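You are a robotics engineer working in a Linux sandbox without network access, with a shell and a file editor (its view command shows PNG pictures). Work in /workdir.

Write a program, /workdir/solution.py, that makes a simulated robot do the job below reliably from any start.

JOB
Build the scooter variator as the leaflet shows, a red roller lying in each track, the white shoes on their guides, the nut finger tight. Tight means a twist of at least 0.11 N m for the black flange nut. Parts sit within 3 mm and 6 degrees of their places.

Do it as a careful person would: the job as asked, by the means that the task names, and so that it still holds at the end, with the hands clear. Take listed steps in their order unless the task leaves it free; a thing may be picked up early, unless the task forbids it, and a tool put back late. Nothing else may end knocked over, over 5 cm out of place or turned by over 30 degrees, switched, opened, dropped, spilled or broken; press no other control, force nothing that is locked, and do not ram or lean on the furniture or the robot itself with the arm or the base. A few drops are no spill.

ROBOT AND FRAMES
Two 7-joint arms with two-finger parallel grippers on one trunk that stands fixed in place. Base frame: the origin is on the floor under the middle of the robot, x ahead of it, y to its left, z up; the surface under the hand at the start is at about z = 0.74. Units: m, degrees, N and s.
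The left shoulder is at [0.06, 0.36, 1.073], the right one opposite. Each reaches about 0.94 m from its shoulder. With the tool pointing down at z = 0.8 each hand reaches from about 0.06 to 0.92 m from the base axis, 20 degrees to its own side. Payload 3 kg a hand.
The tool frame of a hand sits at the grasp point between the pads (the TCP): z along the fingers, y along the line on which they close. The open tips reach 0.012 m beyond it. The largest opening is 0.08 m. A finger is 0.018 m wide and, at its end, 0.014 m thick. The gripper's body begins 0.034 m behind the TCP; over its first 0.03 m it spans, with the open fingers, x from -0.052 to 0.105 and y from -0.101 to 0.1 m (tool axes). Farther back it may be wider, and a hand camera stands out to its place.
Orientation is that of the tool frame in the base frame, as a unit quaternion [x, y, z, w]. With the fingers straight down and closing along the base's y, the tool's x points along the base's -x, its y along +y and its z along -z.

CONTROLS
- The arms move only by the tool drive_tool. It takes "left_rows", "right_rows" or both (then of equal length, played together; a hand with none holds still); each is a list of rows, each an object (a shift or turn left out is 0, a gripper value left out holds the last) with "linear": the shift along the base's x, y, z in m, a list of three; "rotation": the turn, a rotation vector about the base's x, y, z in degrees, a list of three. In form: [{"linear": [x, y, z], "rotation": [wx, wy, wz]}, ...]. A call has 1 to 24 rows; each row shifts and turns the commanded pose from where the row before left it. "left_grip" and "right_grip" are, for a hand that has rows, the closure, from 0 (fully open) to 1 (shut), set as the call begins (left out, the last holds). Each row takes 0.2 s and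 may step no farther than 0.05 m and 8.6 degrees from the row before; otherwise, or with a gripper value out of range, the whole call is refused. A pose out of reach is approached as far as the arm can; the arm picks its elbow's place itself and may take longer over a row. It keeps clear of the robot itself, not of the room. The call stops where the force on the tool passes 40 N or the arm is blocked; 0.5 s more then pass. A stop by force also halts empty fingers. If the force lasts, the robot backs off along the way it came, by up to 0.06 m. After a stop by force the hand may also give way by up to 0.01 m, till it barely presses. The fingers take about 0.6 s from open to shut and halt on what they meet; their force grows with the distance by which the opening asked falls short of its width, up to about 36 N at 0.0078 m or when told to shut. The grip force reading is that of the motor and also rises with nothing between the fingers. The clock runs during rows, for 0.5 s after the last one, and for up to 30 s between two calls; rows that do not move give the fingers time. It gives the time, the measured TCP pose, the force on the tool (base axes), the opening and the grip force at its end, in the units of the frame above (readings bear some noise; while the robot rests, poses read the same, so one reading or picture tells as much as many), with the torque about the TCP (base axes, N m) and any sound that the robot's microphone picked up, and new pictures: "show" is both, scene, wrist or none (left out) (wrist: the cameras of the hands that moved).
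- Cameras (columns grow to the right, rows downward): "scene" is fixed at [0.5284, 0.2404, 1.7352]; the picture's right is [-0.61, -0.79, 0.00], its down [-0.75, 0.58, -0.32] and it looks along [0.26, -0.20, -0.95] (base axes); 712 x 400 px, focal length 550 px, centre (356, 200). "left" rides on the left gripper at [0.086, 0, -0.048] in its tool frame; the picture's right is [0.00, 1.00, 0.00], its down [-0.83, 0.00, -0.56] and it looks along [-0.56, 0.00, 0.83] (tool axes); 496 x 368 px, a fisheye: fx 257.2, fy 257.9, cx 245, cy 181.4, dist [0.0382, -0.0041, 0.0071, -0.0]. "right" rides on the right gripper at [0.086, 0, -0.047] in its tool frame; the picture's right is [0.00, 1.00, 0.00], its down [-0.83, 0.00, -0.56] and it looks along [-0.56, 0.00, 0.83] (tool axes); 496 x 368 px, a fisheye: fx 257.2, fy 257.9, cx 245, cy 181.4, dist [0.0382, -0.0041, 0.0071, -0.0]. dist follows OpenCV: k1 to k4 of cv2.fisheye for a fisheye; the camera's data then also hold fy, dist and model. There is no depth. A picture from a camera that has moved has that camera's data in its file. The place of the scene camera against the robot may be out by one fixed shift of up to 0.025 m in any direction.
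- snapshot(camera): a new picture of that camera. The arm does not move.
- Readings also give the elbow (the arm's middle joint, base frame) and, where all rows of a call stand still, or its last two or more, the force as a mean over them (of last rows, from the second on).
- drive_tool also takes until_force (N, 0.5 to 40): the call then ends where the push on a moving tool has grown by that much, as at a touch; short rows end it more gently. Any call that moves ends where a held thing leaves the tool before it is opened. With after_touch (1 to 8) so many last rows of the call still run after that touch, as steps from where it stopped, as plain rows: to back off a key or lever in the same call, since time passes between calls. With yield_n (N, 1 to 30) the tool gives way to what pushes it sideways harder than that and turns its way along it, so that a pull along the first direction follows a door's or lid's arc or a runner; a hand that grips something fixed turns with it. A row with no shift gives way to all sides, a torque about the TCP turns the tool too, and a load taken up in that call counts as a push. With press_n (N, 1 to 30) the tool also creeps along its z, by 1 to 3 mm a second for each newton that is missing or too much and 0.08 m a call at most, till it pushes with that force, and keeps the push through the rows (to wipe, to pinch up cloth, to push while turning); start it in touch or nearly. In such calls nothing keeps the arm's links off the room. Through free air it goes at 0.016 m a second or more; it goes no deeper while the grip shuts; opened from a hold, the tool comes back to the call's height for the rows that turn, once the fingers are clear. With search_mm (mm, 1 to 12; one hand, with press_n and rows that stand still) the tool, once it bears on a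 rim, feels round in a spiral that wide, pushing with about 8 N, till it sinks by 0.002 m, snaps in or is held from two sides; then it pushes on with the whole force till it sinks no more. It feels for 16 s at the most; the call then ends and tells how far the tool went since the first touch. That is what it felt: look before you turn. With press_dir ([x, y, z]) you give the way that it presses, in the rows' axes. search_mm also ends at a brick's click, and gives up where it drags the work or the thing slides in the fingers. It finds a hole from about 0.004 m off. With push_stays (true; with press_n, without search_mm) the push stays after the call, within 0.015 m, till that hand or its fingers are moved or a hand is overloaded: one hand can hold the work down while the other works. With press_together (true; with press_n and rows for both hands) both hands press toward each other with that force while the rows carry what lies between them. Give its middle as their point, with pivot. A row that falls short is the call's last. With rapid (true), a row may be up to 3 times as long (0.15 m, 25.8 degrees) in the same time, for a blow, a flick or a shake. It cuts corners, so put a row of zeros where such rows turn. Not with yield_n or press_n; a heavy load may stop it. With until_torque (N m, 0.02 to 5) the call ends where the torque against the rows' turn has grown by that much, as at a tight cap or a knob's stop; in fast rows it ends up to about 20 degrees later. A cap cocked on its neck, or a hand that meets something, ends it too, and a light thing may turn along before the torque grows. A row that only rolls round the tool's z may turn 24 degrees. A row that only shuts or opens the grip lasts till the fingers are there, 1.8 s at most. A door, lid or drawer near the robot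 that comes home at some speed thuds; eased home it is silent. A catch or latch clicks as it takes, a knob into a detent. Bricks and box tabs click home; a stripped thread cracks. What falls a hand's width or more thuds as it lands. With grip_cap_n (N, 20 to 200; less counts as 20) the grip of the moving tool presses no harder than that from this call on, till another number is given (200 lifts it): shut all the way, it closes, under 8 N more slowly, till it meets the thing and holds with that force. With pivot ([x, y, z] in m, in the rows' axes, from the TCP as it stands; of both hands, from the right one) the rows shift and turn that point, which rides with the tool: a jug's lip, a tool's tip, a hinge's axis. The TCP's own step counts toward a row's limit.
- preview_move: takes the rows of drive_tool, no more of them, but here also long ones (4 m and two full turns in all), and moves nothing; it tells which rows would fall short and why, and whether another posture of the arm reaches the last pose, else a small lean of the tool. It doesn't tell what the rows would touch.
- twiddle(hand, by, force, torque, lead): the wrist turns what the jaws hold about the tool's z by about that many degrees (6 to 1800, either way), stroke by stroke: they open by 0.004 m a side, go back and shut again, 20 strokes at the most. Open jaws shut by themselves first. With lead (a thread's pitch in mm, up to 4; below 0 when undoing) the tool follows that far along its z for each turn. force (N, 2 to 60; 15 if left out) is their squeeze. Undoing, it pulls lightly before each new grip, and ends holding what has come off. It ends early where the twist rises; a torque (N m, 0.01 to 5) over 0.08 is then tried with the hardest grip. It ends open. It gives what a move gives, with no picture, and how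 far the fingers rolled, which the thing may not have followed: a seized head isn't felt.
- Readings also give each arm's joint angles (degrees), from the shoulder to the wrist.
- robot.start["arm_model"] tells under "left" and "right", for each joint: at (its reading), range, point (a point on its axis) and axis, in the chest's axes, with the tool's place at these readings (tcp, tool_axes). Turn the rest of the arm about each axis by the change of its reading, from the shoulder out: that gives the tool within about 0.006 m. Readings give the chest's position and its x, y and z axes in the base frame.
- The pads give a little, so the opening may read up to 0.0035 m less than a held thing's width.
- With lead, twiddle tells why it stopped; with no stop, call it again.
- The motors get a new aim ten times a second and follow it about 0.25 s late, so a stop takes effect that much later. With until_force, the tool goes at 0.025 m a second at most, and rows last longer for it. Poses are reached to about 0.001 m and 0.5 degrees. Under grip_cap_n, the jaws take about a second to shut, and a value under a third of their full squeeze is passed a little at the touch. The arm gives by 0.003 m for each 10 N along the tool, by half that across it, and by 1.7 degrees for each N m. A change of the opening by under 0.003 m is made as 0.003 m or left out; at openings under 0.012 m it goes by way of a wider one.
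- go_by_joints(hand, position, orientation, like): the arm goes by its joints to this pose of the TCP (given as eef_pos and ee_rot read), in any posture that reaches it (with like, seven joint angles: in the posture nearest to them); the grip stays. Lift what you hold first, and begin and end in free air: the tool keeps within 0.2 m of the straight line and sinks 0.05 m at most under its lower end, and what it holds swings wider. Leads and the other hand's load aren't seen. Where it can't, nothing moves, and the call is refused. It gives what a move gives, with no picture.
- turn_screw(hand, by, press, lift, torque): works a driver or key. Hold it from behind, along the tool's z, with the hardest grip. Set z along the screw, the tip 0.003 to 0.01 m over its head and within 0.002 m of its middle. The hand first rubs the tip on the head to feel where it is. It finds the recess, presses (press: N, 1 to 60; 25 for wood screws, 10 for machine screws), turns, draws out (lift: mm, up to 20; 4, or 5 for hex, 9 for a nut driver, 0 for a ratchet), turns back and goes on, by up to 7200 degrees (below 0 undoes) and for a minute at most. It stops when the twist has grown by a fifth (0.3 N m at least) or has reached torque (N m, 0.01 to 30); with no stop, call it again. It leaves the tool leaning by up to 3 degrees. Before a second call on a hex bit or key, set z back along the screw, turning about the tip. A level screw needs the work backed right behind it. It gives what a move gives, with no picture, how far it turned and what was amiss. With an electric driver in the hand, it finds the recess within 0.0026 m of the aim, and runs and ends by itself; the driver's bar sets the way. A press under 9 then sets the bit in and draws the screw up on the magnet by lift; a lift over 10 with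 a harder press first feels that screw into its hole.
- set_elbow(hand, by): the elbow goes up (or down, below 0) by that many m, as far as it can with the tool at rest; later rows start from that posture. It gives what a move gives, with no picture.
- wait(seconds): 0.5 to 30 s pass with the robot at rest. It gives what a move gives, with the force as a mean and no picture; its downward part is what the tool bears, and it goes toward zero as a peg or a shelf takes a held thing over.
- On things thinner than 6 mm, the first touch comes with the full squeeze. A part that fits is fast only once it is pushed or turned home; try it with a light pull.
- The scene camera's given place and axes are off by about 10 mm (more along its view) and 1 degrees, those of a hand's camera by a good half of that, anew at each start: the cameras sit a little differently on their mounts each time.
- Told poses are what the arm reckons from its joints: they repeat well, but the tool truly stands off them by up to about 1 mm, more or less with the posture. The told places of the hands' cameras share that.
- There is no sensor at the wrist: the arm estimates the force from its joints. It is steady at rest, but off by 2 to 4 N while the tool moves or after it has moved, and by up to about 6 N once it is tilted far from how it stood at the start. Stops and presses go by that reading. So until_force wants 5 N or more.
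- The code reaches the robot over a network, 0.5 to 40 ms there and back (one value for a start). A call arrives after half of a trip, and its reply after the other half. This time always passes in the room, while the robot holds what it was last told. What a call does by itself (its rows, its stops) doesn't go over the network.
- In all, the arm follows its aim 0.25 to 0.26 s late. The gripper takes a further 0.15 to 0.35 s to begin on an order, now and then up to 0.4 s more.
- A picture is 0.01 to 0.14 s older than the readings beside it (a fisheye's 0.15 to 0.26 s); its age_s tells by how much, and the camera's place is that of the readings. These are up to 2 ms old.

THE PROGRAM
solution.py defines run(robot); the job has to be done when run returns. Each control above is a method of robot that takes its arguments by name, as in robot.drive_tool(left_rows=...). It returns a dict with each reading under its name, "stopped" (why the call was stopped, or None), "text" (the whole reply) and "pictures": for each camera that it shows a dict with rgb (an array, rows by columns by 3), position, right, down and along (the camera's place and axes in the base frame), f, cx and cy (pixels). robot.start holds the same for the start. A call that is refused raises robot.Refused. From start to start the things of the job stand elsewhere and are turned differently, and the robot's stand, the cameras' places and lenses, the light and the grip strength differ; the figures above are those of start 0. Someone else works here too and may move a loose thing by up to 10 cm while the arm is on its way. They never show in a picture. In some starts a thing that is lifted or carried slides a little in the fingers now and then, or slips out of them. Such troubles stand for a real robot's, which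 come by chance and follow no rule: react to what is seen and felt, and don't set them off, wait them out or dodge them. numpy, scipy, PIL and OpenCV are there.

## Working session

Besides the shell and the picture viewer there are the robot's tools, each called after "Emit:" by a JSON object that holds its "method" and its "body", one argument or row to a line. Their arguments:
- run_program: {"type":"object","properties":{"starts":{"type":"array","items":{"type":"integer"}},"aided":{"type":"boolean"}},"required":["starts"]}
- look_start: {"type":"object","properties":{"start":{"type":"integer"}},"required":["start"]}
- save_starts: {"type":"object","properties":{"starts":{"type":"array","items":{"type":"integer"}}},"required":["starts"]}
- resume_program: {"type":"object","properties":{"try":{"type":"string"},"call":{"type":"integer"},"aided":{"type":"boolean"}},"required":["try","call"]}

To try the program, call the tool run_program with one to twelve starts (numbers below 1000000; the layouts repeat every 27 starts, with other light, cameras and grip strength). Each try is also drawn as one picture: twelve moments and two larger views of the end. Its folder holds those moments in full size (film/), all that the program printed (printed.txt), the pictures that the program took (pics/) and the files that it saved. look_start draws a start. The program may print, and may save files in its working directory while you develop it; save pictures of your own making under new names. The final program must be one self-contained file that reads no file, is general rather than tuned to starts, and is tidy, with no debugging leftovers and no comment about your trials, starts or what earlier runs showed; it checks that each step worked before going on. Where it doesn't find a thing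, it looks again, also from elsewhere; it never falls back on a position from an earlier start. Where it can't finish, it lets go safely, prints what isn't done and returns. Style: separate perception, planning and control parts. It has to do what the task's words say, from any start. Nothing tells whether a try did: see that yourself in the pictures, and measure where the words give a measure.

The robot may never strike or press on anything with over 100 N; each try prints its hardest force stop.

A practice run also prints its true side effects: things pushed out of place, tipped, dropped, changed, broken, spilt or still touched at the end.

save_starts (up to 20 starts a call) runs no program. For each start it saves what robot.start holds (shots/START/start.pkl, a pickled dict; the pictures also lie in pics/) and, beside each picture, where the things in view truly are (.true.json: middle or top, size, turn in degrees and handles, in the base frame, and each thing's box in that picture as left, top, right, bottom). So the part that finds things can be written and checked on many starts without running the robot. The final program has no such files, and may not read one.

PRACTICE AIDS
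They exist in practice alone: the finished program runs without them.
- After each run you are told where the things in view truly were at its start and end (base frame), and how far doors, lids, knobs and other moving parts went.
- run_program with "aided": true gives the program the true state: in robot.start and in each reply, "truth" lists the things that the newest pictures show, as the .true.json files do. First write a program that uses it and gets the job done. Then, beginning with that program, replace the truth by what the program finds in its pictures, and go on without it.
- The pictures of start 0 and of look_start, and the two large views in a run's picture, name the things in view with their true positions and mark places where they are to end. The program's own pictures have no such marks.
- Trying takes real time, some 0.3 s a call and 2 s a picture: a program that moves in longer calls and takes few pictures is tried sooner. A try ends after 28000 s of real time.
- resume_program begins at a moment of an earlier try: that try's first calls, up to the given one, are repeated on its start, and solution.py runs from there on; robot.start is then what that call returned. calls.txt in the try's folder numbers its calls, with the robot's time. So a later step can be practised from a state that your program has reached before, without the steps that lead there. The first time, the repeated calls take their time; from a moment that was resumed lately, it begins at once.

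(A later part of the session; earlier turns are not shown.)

View /workdir/runs/063_start137/film.png

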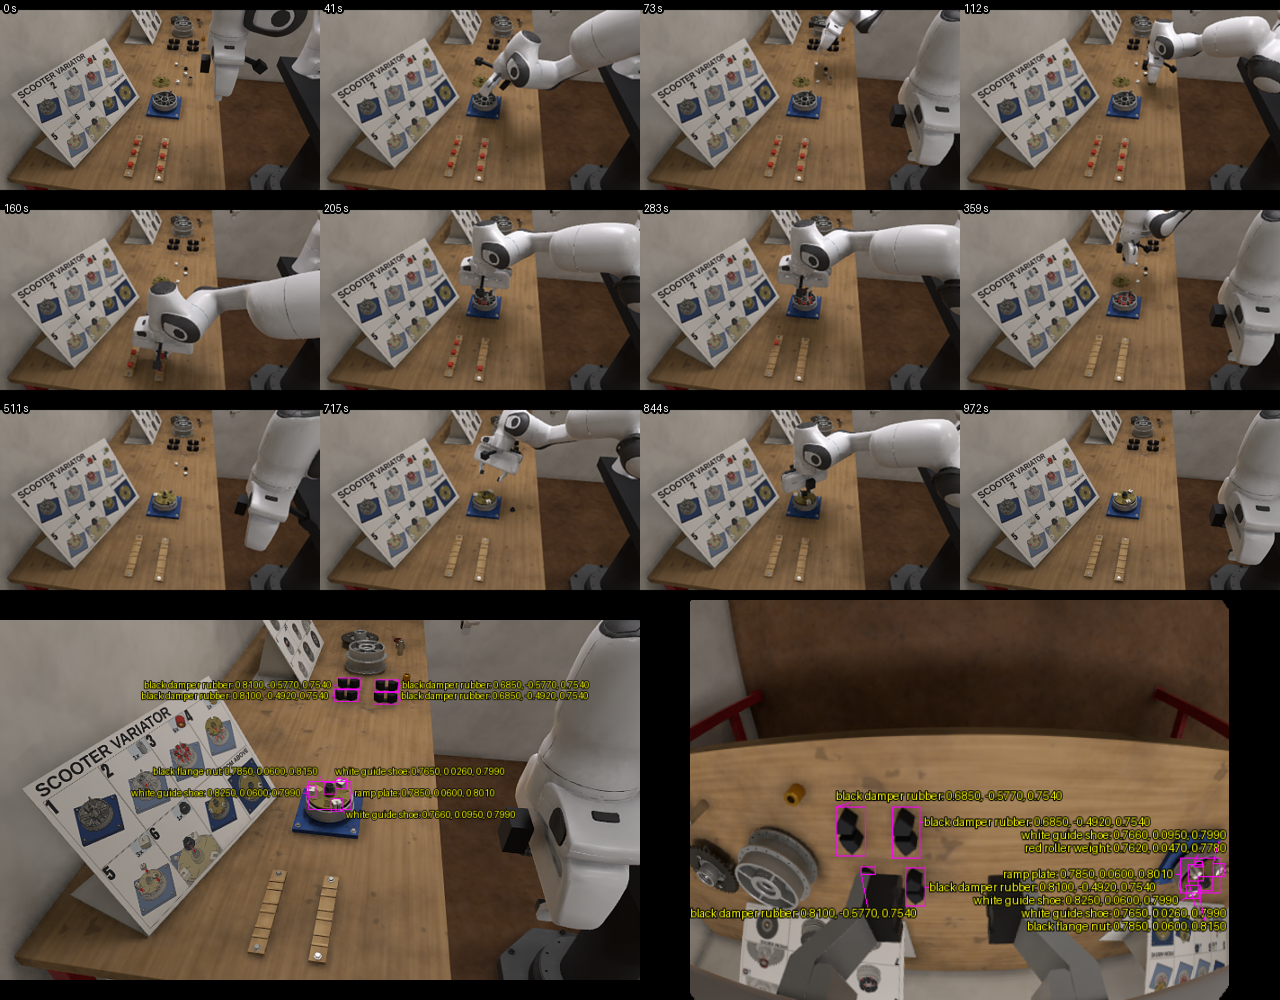

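```bash
cd /workdir; cat src/a_geometry.py src/f_control.py
```

```text
"""Builds the scooter variator: sleeve, six rollers, ramp plate, three guide shoes, flange nut.

The right hand brings far parts within reach of the left hand, which does the assembly.
Lengths are in mm, angles in degrees, forces in N; a pose is a 4 x 4 matrix.
"""
import collections
import copy
import functools
import itertools

import cv2
import numpy as np
from numpy.lib.stride_tricks import sliding_window_view
from scipy.spatial.transform import Rotation

# ======================================================================================
# Geometry
# ======================================================================================

UP = np.array([0.0, 0.0, 1.0])


def pose(position=(0, 0, 0), rotation=None):
    result = np.eye(4)
    result[:3, 3] = position
    if rotation is not None:
        result[:3, :3] = rotation
    return result


def turn(vector):
    """Rotation matrix of a rotation vector."""
    return cv2.Rodrigues(np.radians(np.asarray(vector, float)))[0]


def turn_vector(rotation):
    return Rotation.from_matrix(rotation[:3, :3]).as_rotvec(degrees=True)


def spin(yaw):
    return turn([0, 0, yaw])


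def heading(yaw):
    return spin(yaw)[:, 0]


def bearing(vector):
    vector = np.asarray(vector)
    return np.degrees(np.arctan2(vector[..., 1], vector[..., 0]))


def wrap(angle, period=360):
    return (angle + period / 2) % period - period / 2


def angle_between(a, b):
    return np.degrees(np.arctan2(np.linalg.norm(np.cross(a, b)), np.dot(a, b)))


def turn_onto(a, b):
    """The shortest rotation that takes direction a to direction b."""
    axis = np.cross(a, b)
    return turn(axis / (np.linalg.norm(axis) + 1e-12) * angle_between(a, b))


def invert(frame):
    return pose(-frame[:3, 3] @ frame[:3, :3], frame[:3, :3].T)


def apply(frame, points):
    """Points carried into a frame, or into each of a stack of frames."""
    origin = frame[:3, 3] if frame.ndim == 2 else frame[..., None, :3, 3]
    return np.asarray(points, float) @ np.swapaxes(frame[..., :3, :3], -1, -2) + origin


def shifted(frame, offset):
    result = frame.copy()
    result[..., :3, 3] += offset
    return result


def nudged(frame, step):
    """The frame shifted by step[:3] and turned about its own origin by step[3:], in outer axes."""
    return pose(frame[:3, 3] + step[:3], turn(step[3:6]) @ frame[:3, :3])


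def gap(a, b):
    """Level distance between two points."""
    return float(np.hypot(a[0] - b[0], a[1] - b[1]))


def lattice(xs, ys, zs):
    return np.array(list(itertools.product(xs, ys, zs)), float)


class Shape:
    """A rigid body: points along its edges, and the boxes and tubes that hide what lies behind.
    solids holds (corner points, colour class) for each of these, a wide ring in pieces."""

    def __init__(self, tint="grey", shiny=False):
        self.tint, self.shiny = tint, shiny
        self.points = np.zeros((0, 3))
        self.tangents = np.zeros((0, 3))
        self.boxes, self.tubes, self.outlines, self.solids = [], [], [], []

    def add(self, points, tangents):
        self.points = np.vstack([self.points, points])
        self.tangents = np.vstack([self.tangents, tangents])

    def line(self, start, end, count, yaw=0):
        start, end = spin(yaw) @ start, spin(yaw) @ end
        along = (np.arange(count)[:, None] + 1) / (count + 1)
        self.add(start + (end - start) * along, np.tile((end - start) / np.linalg.norm(end - start), (count, 1)))

    def loop(self, corners, z, count):
        for a, b in zip(corners, corners[1:] + corners[:1]):
            self.line((*a, z), (*b, z), count)

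    def arc(self, radius, z, count, first=0, last=360):
        a = np.radians(first + (last - first) * (np.arange(count) + 0.5) / count)
        self.add(np.c_[radius * np.cos(a), radius * np.sin(a), np.full(count, z)],
                 np.c_[-np.sin(a), np.cos(a), np.zeros(count)])

    def box(self, a, b, yaw=0, tint=None):
        self.boxes.append((np.minimum(a, b), np.maximum(a, b), spin(yaw)))
        self.solids.append((lattice(*zip(a, b)) @ spin(yaw).T, tint or self.tint))

    def tube(self, inner, outer, bottom, top, outline=0):
        self.tubes.append((inner, outer, bottom, top))
        if outline:
            self.outlines.append((outer, np.linspace(bottom, top, outline + 2)[1:-1]))
        ring = np.array([lattice((inner, outer), [0], (bottom, top)) @ spin(yaw).T for yaw in range(0, 361, 15)])
        pieces = [ring[k:k + 2] for k in range(len(ring) - 1)] if inner > 20 else [ring]
        self.solids += [(piece.reshape(-1, 3), self.tint) for piece in pieces]

    def edges(self, eye, up):
        """Edge points and their tangents, with the outlines of round sides as seen from eye.
        A shiny side that lies level shows best where it mirrors the horizon."""
        points, tangents = [self.points], [self.tangents]
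        for (radius, heights), side in itertools.product(self.outlines, (-1, 1)):
            grazing = np.degrees(np.arccos(min(1.0, radius / (gap(eye, (0, 0)) + 1e-9))))
            lines = [(bearing(eye) + side * grazing, heights)]
            if self.shiny and abs(up[2]) < 0.5:
                lines.append((bearing(up) + wrap(bearing(eye) - bearing(up)) / 2 + side * 45,
                              np.linspace(heights[0], heights[-1], 4 * len(heights))))
            for yaw, along in lines:
                points.append(radius * heading(yaw) + along[:, None] * UP)
                tangents.append(np.tile(UP, (len(along), 1)))
        return np.vstack(points), np.vstack(tangents)

    def hides(self, points, eye, skin=0.25):
        rays = eye - points + 1e-7
        rays /= np.linalg.norm(rays, axis=1, keepdims=True)
        hidden = np.zeros(len(points), bool)
        for low, high, axes in self.boxes:
            origin, ray = points @ axes, rays @ axes + 1e-12
            a, b = (low - origin) / ray, (high - origin) / ray
            hidden |= np.maximum(a, b).min(1) - np.maximum(np.minimum(a, b).max(1), 0) > skin
        level = (rays[:, :2] ** 2).sum(1)
        closest = -(points[:, :2] * rays[:, :2]).sum(1) / level
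        for inner, outer, bottom, top in self.tubes:
            a, b = (bottom - points[:, 2]) / rays[:, 2], (top - points[:, 2]) / rays[:, 2]
            enter, leave = np.maximum(np.minimum(a, b), 0), np.maximum(a, b)
            inside = []
            for radius in (outer - 0.02, inner):
                half = np.sqrt(np.maximum(closest ** 2 - ((points[:, :2] ** 2).sum(1) - radius ** 2) / level, 0))
                inside.append(np.maximum(np.minimum(closest + half, leave) - np.maximum(closest - half, enter), 0))
            hidden |= inside[0] - inside[1] > skin
        return hidden


# ======================================================================================
# Control: one hand
# ======================================================================================


class Setback(Exception):
    """A step didn't work this time."""


class Hand:
    """Moves one arm, works its fingers and takes its camera's pictures.

    While it holds a part, grasp is the way it took it and held the part's pose in the tool frame."""

    SPAN = 80.0
    STILL = {"linear": [0, 0, 0]}
    ELBOW_UP = [0, 0, 0, 120, 0, 60, 0]

    def __init__(self, robot, side):
        self.robot, self.side, self.reply = robot, side, robot.start
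        self.reach = Reach(side, 1000 * np.array(robot.start["chest position"]))
        self.mount = self.wood = None
        self.grasp = self.held = self.held_width = None

    def _read(self, name):
        return np.array(self.reply[f"{self.side}_{name}"], float)

    @property
    def pose(self):
        return pose(1000 * self._read("eef_pos"), Rotation.from_quat(self._read("ee_rot")).as_matrix())

    @property
    def opening(self):
        return 1000 * float(self._read("gripper_width"))

    @property
    def is_wound(self):
        """Whether the upper arm has rolled so far that it may run into its stop."""
        return abs(self._read("joint angles")[2]) > (145 if self.grasp else 110)

    def _call(self, control, **arguments):
        try:
            self.reply = control(**arguments)
        except self.robot.Refused as refusal:
            raise Setback(f"the robot refused a move ({refusal})") from refusal
        return self.reply["stopped"] or ""

    def drive(self, rows, opening=None, **options):
        """One call of the drive; returns why it stopped short, if it did."""
        if opening is not None:
            options[f"{self.side}_grip"] = float(np.clip(1 - opening / self.SPAN, 0, 1))
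        stopped = self._call(self.robot.drive_tool, **{f"{self.side}_rows": rows}, **options)
        if self.grasp and (self.opening < self.held_width - 3 or "left the tool" in stopped):
            name, self.grasp = self.grasp.kind.name, None
            raise Setback(f"the {name} slipped out of the fingers")
        return stopped

    def rows(self, frames, stride):
        rows, here = [], self.pose
        for frame in frames:
            if np.linalg.norm(frame - here) > 1e-6:
                for there in self.reach.way(here, frame, stride):
                    rows.append({"linear": ((there[:3, 3] - here[:3, 3]) / 1000).tolist(),
                                 "rotation": turn_vector(there[:3, :3] @ here[:3, :3].T).tolist()})
                    here = there
        return rows + [self.STILL]

    def move(self, *frames, opening=None):
        """Goes through free air by way of these poses; gently, with a part in hand."""
        for left in (frames, frames[-1:], frames[-1:]):
            rows = self.rows(left, 20 if self.grasp else 40)
            for first in range(0, len(rows), 24):
                if self.drive(rows[first:first + 24], opening):
                    raise Setback(f"the {self.side} hand was stopped on its way")
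            short = np.linalg.norm(self.pose[:3, 3] - frames[-1][:3, 3])
            if short < 4:
                return
        if short > 8:
            raise Setback(f"the {self.side} hand fell short of its aim")

    def unwind(self, frame):
        """Goes to a pose by the joints, into the posture with the elbow up."""
        self._call(self.robot.go_by_joints, hand=self.side, position=(frame[:3, 3] / 1000).tolist(),
                   orientation=Rotation.from_matrix(frame[:3, :3]).as_quat().tolist(), like=self.ELBOW_UP)

    def rise(self, height):
        self.move(shifted(self.pose, height * UP))

    def withdraw(self, distance):
        """Draws the fingers back along their length or, where the arm is too short for that, upward."""
        frame = backed(self.pose, distance)
        self.move(frame if self.reach.stretch(frame) < Reach.LIMIT else shifted(self.pose, distance * UP))

    def hold_at(self, frame, within=0.6):
        """Goes to a pose nearby and trims what the arm is off by."""
        for _ in range(2):
            if np.linalg.norm(self.pose[:3, 3] - frame[:3, 3]) < within and np.linalg.norm(
                    turn_vector(self.pose[:3, :3] @ frame[:3, :3].T)) < 0.6:
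                break
            self.move(frame)

    def feel(self, frame, force=8, stride=5):
        """Goes slowly to a pose; returns whether it got there without a touch."""
        stride = max(stride, np.linalg.norm(frame[:3, 3] - self.pose[:3, 3]) / 20)
        rows = self.rows([frame], stride)
        return not any(self.drive(rows[first:first + 24], until_force=force) for first in range(0, len(rows), 24))

    def search(self, width, force=10):
        """Presses the held part down, feeling round for the way in."""
        self.drive([self.STILL] * 2, press_n=force, search_mm=width, press_dir=[0, 0, -1])

    def set_opening(self, opening):
        self.grasp = None
        self.drive([self.STILL] * 3, opening)

    def grip(self, grasp, held, slack):
        """Shuts the fingers on a part; returns how much wider it is than meant, which has to be within slack."""
        self.drive([self.STILL] * 4, 0)
        excess = self.opening + 0.9 - grasp.width
        if abs(excess) > slack:
            raise Setback(f"the fingers missed the {grasp.kind.name}")
        self.grasp, self.held, self.held_width = grasp, held, min(self.opening, grasp.width)
        return excess

    def look(self):
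        self.drive([self.STILL], show="wrist")
        return Shot(self.reply["pictures"][self.side], self.pose, self.opening, self.mount, self.wood)

    def turn_by(self, angle):
        self.drive([{"rotation": [0, 0, angle / 3]}] * 3 + [self.STILL] * 2)

    def twiddle(self, torque, lead):
        """Runs what is between the fingers down its thread until it turns that hard, and lets it go."""
        self.grasp = None
        for _ in range(4):
            stopped = self._call(self.robot.twiddle, hand=self.side, by=1800, force=20, torque=torque, lead=lead)
            if "torque asked" in stopped or "too hard" in stopped:
                break

    def wrench(self, by, squeeze):
        """Grips the flats between the fingers and turns them clockwise; returns whether they stood
        so fast that they pried the fingers apart."""
        self.drive([self.STILL] * 7, 0, grip_cap_n=squeeze)
        shut = self.opening
        for _ in range(by // 15):
            self.drive([{"rotation": [0, 0, -2.5]}] * 6 + [self.STILL] * 2)
            if self.opening > shut + 0.7:
                break
        pried = self.opening - shut
        self.drive([self.STILL] * 3, shut + 12, grip_cap_n=200)
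        return pried > 0.7
```

```bash
cd /workdir; cat src/c_vision.py
```

```text
# ======================================================================================
# Perception: cameras and the fitting of shapes to pictures
# ======================================================================================

FIXED = 0.01


class Picture:
    """One picture with its lens. 'told' is the camera pose that the robot reports."""

    def __init__(self, data):
        self.rgb = np.ascontiguousarray(data["rgb"])
        self.image = cv2.GaussianBlur(self.rgb.astype(np.float32), (0, 0), 0.6)
        self.focal = np.array([data["f"], data.get("fy", data["f"])], float)
        self.centre = np.array([data["cx"], data["cy"]], float)
        self.dist = np.array(data["dist"], float) if data.get("model") == "fisheye" else None
        axes = np.array([data["right"], data["down"], data["along"]], float).T
        self.told = pose(np.array(data["position"]) * 1000, Rotation.from_matrix(axes).as_matrix())
        self._field = None
        self._near = np.ones(self.rgb.shape[:2], np.uint8)

    def _stretch(self, angle):
        return 1 + sum(k * angle ** (2 * i + 2) for i, k in enumerate(self.dist))

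    def project(self, points):
        """Pixels of points given in the camera frame."""
        if self.dist is None:
            scale = 1 / np.maximum(points[..., 2], 1e-6)
        else:
            radius = np.hypot(points[..., 0], points[..., 1]) + 1e-9
            angle = np.arctan2(radius, points[..., 2])
            scale = angle * self._stretch(np.minimum(angle, 1.4)) / radius
        return points[..., :2] * scale[..., None] * self.focal + self.centre

    def rays(self, pixels):
        """Directions, in the camera frame, of pixels."""
        flat = (np.asarray(pixels, float) - self.centre) / self.focal
        radius = np.linalg.norm(flat, axis=-1, keepdims=True) + 1e-9
        angle = np.arctan(radius)
        if self.dist is not None:
            for _ in range(8):
                angle = radius / self._stretch(angle)
        return np.concatenate([flat / radius * np.sin(angle), np.cos(angle)], -1)

    def inside(self, pixels, margin=5):
        return np.all((pixels > margin) & (pixels < np.array(self.rgb.shape[1::-1]) - 1 - margin), -1)

    def from_above(self, camera, centre, half, step):
        """The picture laid onto the level plane through centre, and each cell's place."""
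        ticks = np.arange(-half, half + step, step)
        places = np.stack([*np.meshgrid(centre[0] + ticks, centre[1] + ticks, indexing="ij"),
                           np.full((len(ticks),) * 2, centre[2])], -1)
        pixels = self.project(apply(invert(camera), places)).astype(np.float32)
        return cv2.remap(self.image, pixels[..., 0], pixels[..., 1], cv2.INTER_LINEAR), places

    def edge_field(self):
        """Per pixel, the edge direction as a doubled angle; length 1 on a clear edge, 0 off it."""
        if self._field is None:
            image = cv2.GaussianBlur(np.sqrt(self.image + 6) * 20, (0, 0), 0.6)
            gx, gy = (cv2.Sobel(image, cv2.CV_32F, *order, scale=1 / 8) for order in ((1, 0), (0, 1)))
            xx, yy, xy = (cv2.GaussianBlur(a.mean(-1), (0, 0), 0.6) for a in (gx * gx, gy * gy, gx * gy))
            floor = 4 + 2 * np.median(xx + yy)
            self._field = np.stack([xx - yy, 2 * xy], -1) / (xx + yy + floor)[..., None]
        return self._field

    def nearest_edges(self, pixels, normals, reach):
        """Offset along each normal to the likeliest edge within reach, and how far to trust it."""
        steps = np.arange(-reach - 1.5, reach + 1.51, 0.5)
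        across = normals[:, ::-1] * [-1, 1]
        profile = 0
        for side in (-1, 0, 1):
            grid = ((pixels + side * across)[:, None] + steps[:, None] * normals[:, None]).astype(np.float32)
            profile += cv2.remap(self.image, grid[..., 0], grid[..., 1], cv2.INTER_CUBIC,
                                 borderMode=cv2.BORDER_REPLICATE) / 3
        slope = np.sqrt(((profile[:, 2:] - profile[:, :-2]) ** 2).mean(-1))
        slope *= cv2.remap(self._near, grid[:, 1:-1, 0], grid[:, 1:-1, 1], cv2.INTER_NEAREST)
        before, here, after, steps = slope[:, :-2], slope[:, 1:-1], slope[:, 2:], steps[2:-2]
        merit = ((here >= before) & (here > after)) * np.sqrt(here) * np.exp(-0.5 * (steps / (0.6 * reach)) ** 2)
        best = np.arange(len(pixels)), merit.argmax(1)
        bend = np.minimum(before[best] - 2 * here[best] + after[best], -1e-6)
        trust = (merit[best] > 0) * np.clip((here[best] - 2) / 6, 0, 1)
        return (trust > 0) * (steps[best[1]] + 0.25 * (before[best] - after[best]) / bend), trust


class Shot(Picture):
    """A hand camera's picture, with the hand's pose and opening, the camera's place on the hand
    and the colour in which it shows the bench."""

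    def __init__(self, data, hand, opening, mount=None, wood=None):
        super().__init__(data)
        self.hand, self.opening, self.wood = hand, opening, wood
        self.mount = invert(hand) @ self.told if mount is None else mount
        self.blockers = [(finger_shape(opening), hand)]
        self._red = None

    @property
    def camera(self):
        return self.hand @ self.mount

    def among(self, bodies):
        """The same shot, known to have these posed shapes in view besides the fingers."""
        shot = copy.copy(self)
        shot.blockers, shot._red = self.blockers[:1] + bodies, None
        return shot

    def within(self, mask):
        """The same shot, with its edges counting only in and next to a mask."""
        shot = self.among(self.blockers[1:])
        shot._near = cv2.dilate(mask.astype(np.uint8), np.ones((7, 7)))
        shot._field = self.edge_field() * shot._near[..., None]
        return shot

    def for_kind(self, kind):
        """The shot as it shows this kind of part best: for a red one, blind to grey and to wood."""
        if kind.tint != "red":
            return self
        if self._red is None:
            self._red = copy.copy(self)
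            self._red.image = np.clip(self.image @ np.float32([[1.6] * 3, [-3.0] * 3, [1.4] * 3]) + 70, 0, 400)
            self._red._field = None
        return self._red

    def pixels(self, points):
        return self.project(apply(invert(self.camera), points))

    def sharpness(self, point):
        """Pixels to the mm at a point."""
        return self.focal[0] / np.linalg.norm(point - self.camera[:3, 3])

    def on_plane(self, pixels, origin, normal=UP):
        eye, rays = self.camera[:3, 3], self.rays(pixels) @ self.camera[:3, :3].T
        return eye + rays * (((origin - eye) @ normal) / (rays @ normal))[..., None]

    def sees(self, points, own=None):
        """Which of these points lie in the picture with nothing known, but their own shape, in front of them."""
        clear = self.inside(self.pixels(points))
        for shape, frame in self.blockers:
            if shape is not own:
                back = invert(frame)
                clear &= ~shape.hides(apply(back, points), apply(back, self.camera[:3, 3]))
        return clear

    def trace(self, shape, local):
        """The visible edge points of a shape posed in the camera frame, their pixels and normals."""
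        eye = invert(local)[:3, 3]
        points, tangents = shape.edges(eye, (self.camera @ local)[2, :3])
        keep = ~shape.hides(points, eye)
        if shape.boxes or shape.tubes:
            keep &= self.sees(apply(self.camera @ local, points), shape)
        points, tangents = points[keep], tangents[keep]
        pixels = self.project(apply(local, points))
        along = self.project(apply(local, points + tangents)) - pixels
        return points, pixels, along[:, ::-1] * [-1, 1] / (np.linalg.norm(along, axis=1, keepdims=True) + 1e-9)

    def match(self, shape, frame, span=0):
        """How well the shape's edges agree with the picture (0 to 1), at the best shift within
        span pixels, and that shift; None if too little of the shape is in view."""
        _, pixels, normals = self.trace(shape, invert(self.camera) @ frame)
        if len(pixels) < 0.2 * len(shape.points):
            return None, np.zeros(2)
        field = cv2.copyMakeBorder(self.edge_field(), span, span, span, span, cv2.BORDER_CONSTANT)
        columns, rows = np.rint(np.clip(pixels, 0, np.array(self.rgb.shape[1::-1]) - 1)).astype(int).T
        windows = sliding_window_view(field, (2 * span + 1, 2 * span + 1), axis=(0, 1))[rows, columns]
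        doubled = np.c_[normals[:, 0] ** 2 - normals[:, 1] ** 2, 2 * normals[:, 0] * normals[:, 1]]
        scores = np.tensordot(doubled.astype(np.float32), windows, 2) / len(pixels)
        row, column = np.unravel_index(scores.argmax(), scores.shape)
        return float(scores.max()), np.array([column - span, row - span], float)


def align(sights, sigma, reaches, start=None):
    """Least-squares fit of shapes to the edges in pictures.

    sights holds (shot, shape, place), where place(x) is the shape's pose in the camera frame.
    x is drawn toward 0 by its prior spread sigma; reaches are the search widths, in pixels."""
    sigma = np.asarray(sigma, float)
    u = np.zeros(len(sigma)) if start is None else start / sigma
    for reach in reaches:
        slopes, misses, trusts = [np.zeros((0, len(u)))], [np.zeros(0)], [np.zeros(0)]
        for shot, shape, place in sights:
            points, pixels, normals = shot.trace(shape, place(u * sigma))
            if len(points) == 0:
                continue
            offsets, trust = shot.nearest_edges(pixels, normals, reach)
            moved = [shot.project(apply(place((u + step) * sigma), points)) for step in 1e-3 * np.eye(len(u))]
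            slopes.append(((np.array(moved) - pixels) * normals).sum(-1).T * 1e3)
            misses.append(offsets)
            trusts.append(trust)
        slope, miss, trust = np.vstack(slopes), np.concatenate(misses), np.concatenate(trusts)
        step = np.zeros(len(u))
        for k in range(12):
            weight = trust / (1 + ((slope @ step - miss) / max(0.6, 0.5 * reach * 0.8 ** k)) ** 2) ** 2
            step = np.linalg.solve(slope.T @ (slope * weight[:, None]) + np.eye(len(u)), slope.T @ (weight * miss) - u)
        u = u + step
    return u * sigma


def refine(shots, shape, frame, axes, sigma, reaches=(3, 2, 1.5)):
    """The pose of a shape fitted to the shots; sigma is its freedom along and about the given axes."""
    local = invert(axes) @ frame
    sights = [(shot, shape, lambda x, view=invert(shot.camera) @ axes: view @ nudged(np.eye(4), x) @ local)
              for shot in shots]
    return axes @ nudged(np.eye(4), align(sights, sigma, reaches)) @ local


def scan(shot, shape, frames, span, anchor=(0, 0, 0), normal=UP):
    """Each pose slid within its plane to where it suits the shot best: (score, pose), best first."""
    found = []
    for frame in frames:
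        score, shift = shot.match(shape, frame, span)
        if score is not None:
            point = apply(frame, anchor)
            found.append((score, shifted(frame, shot.on_plane(shot.pixels(point) + shift, point, normal) - point)))
    return sorted(found, key=lambda item: -item[0])


# ======================================================================================
# Perception: the fixture and the calibration of the hand cameras
# ======================================================================================


def is_blue(image):
    red, green, blue = np.moveaxis(image, -1, 0)
    return (blue > 1.45 * red + 6) & (blue > 1.1 * green)


def find_base(picture, camera, centre, half):
    """Rough pose of the blue base, found as a square of its size; None if there is none."""
    step = 2.0
    image, places = picture.from_above(camera, centre + BASE_TOP * UP, half, step)
    count, labels, stats, _ = cv2.connectedComponentsWithStats(
        cv2.morphologyEx(is_blue(image).astype(np.uint8), cv2.MORPH_CLOSE, np.ones((3, 3))))
    for label in sorted(range(1, count), key=lambda k: -stats[k, cv2.CC_STAT_AREA])[:4]:
        middle, sides, yaw = cv2.minAreaRect(places[labels == label][:, :2].astype(np.float32))
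        if max(abs(side - 2 * BASE_HALF) for side in sides) < 22:
            return pose((*middle, centre[2]), spin(wrap(yaw, 90)))
    return None


def mount_from_pads(shots):
    """The camera's place on the hand, as far as the fingers in its pictures tell it."""
    pads = [(shot, pad_shape(shot.opening)) for shot in shots]

    def score(mount, span):
        return np.mean([shot.match(shape, shot.camera @ invert(mount), span)[0] for shot, shape in pads])

    def slid(mount, shot, shape):
        tip, (_, shift) = apply(invert(mount), (8, 0, 4)), shot.match(shape, shot.camera @ invert(mount), 50)
        return mount @ pose(tip - shot.rays(shot.project(tip) + shift) * np.linalg.norm(tip))

    def fitted(mount):
        sights = [(shot, shape, lambda x: invert(nudged(mount, x))) for shot, shape in pads]
        return nudged(mount, align(sights, [4, 4, 4, 0.5, 0.5, 0.5], (6, 4, 3, 2, 1.5)))

    guesses = [slid(shots[0].mount @ pose((0, 0, depth)), *pad) for depth in range(-28, 29, 2) for pad in pads]
    return max(map(fitted, sorted(guesses, key=lambda mount: score(mount, 3))[-6:]), key=lambda mount: score(mount, 0))


def calibrate(shots, fixture):
    """From shots of the bare fixture: the camera's place on the hand, the poses of the base and
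    of the pulley, and how well they fit.

    Each shot may stand a little off the pose that the arm reports for it."""
    mount = mount_from_pads(shots)
    for shot in shots:
        shot.mount = mount
    seen = [found[0][1] for found in (scan(shot, BASE, [fixture], 25, (0, 0, 25)) for shot in shots) if found]
    fixture = pose(np.median([frame[:3, 3] for frame in seen], 0), fixture[:3, :3])
    sigma = [3, 3, 3, 1, 1, 1] + [4, 4, 3, 0.15, 0.15, 3] + [0.25, 0.25, 0.25, 0.06, 0.06, 0.06] * len(shots)

    def fit(frames, reaches, start=None):
        sights = [(shot, pad_shape(shot.opening), lambda x: invert(nudged(mount, x))) for shot in shots]
        for (k, shot), (shape, frame) in itertools.product(enumerate(shots), frames):
            sights.append((shot, shape, lambda x, k=k, hand=shot.hand, frame=frame:
                           invert(nudged(hand, x[12 + 6 * k:]) @ nudged(mount, x)) @ nudged(fixture, x[6:]) @ frame))
        return align(sights, sigma, reaches, start)

    x = fit([(BASE, np.eye(4))], (7, 5, 3, 2))
    for shot in shots:
        shot.mount = nudged(mount, x)
    turns = [pose(rotation=spin(yaw)) for yaw in range(-60, 60, 2)]
    on_base = max(turns, key=lambda t: sum(shot.match(PULLEY, nudged(fixture, x[6:]) @ t, 1)[0] or 0 for shot in shots))
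    pulley = nudged(fixture, x[6:]) @ on_base
    pulley = refine(shots, PULLEY, pulley, pulley, [FIXED] * 5 + [2])
    on_base = pose(rotation=spin(bearing((invert(nudged(fixture, x[6:])) @ pulley)[:3, 0])))
    x = fit([(BASE, np.eye(4)), (PULLEY, on_base)], (2, 1.5), x)
    mount, base = nudged(mount, x), nudged(fixture, x[6:])
    for shot in shots:
        shot.mount = mount
    score = np.mean([shot.match(PULLEY, base @ on_base, 2)[0] or 0 for shot in shots])
    return mount, base, base @ on_base, score
```

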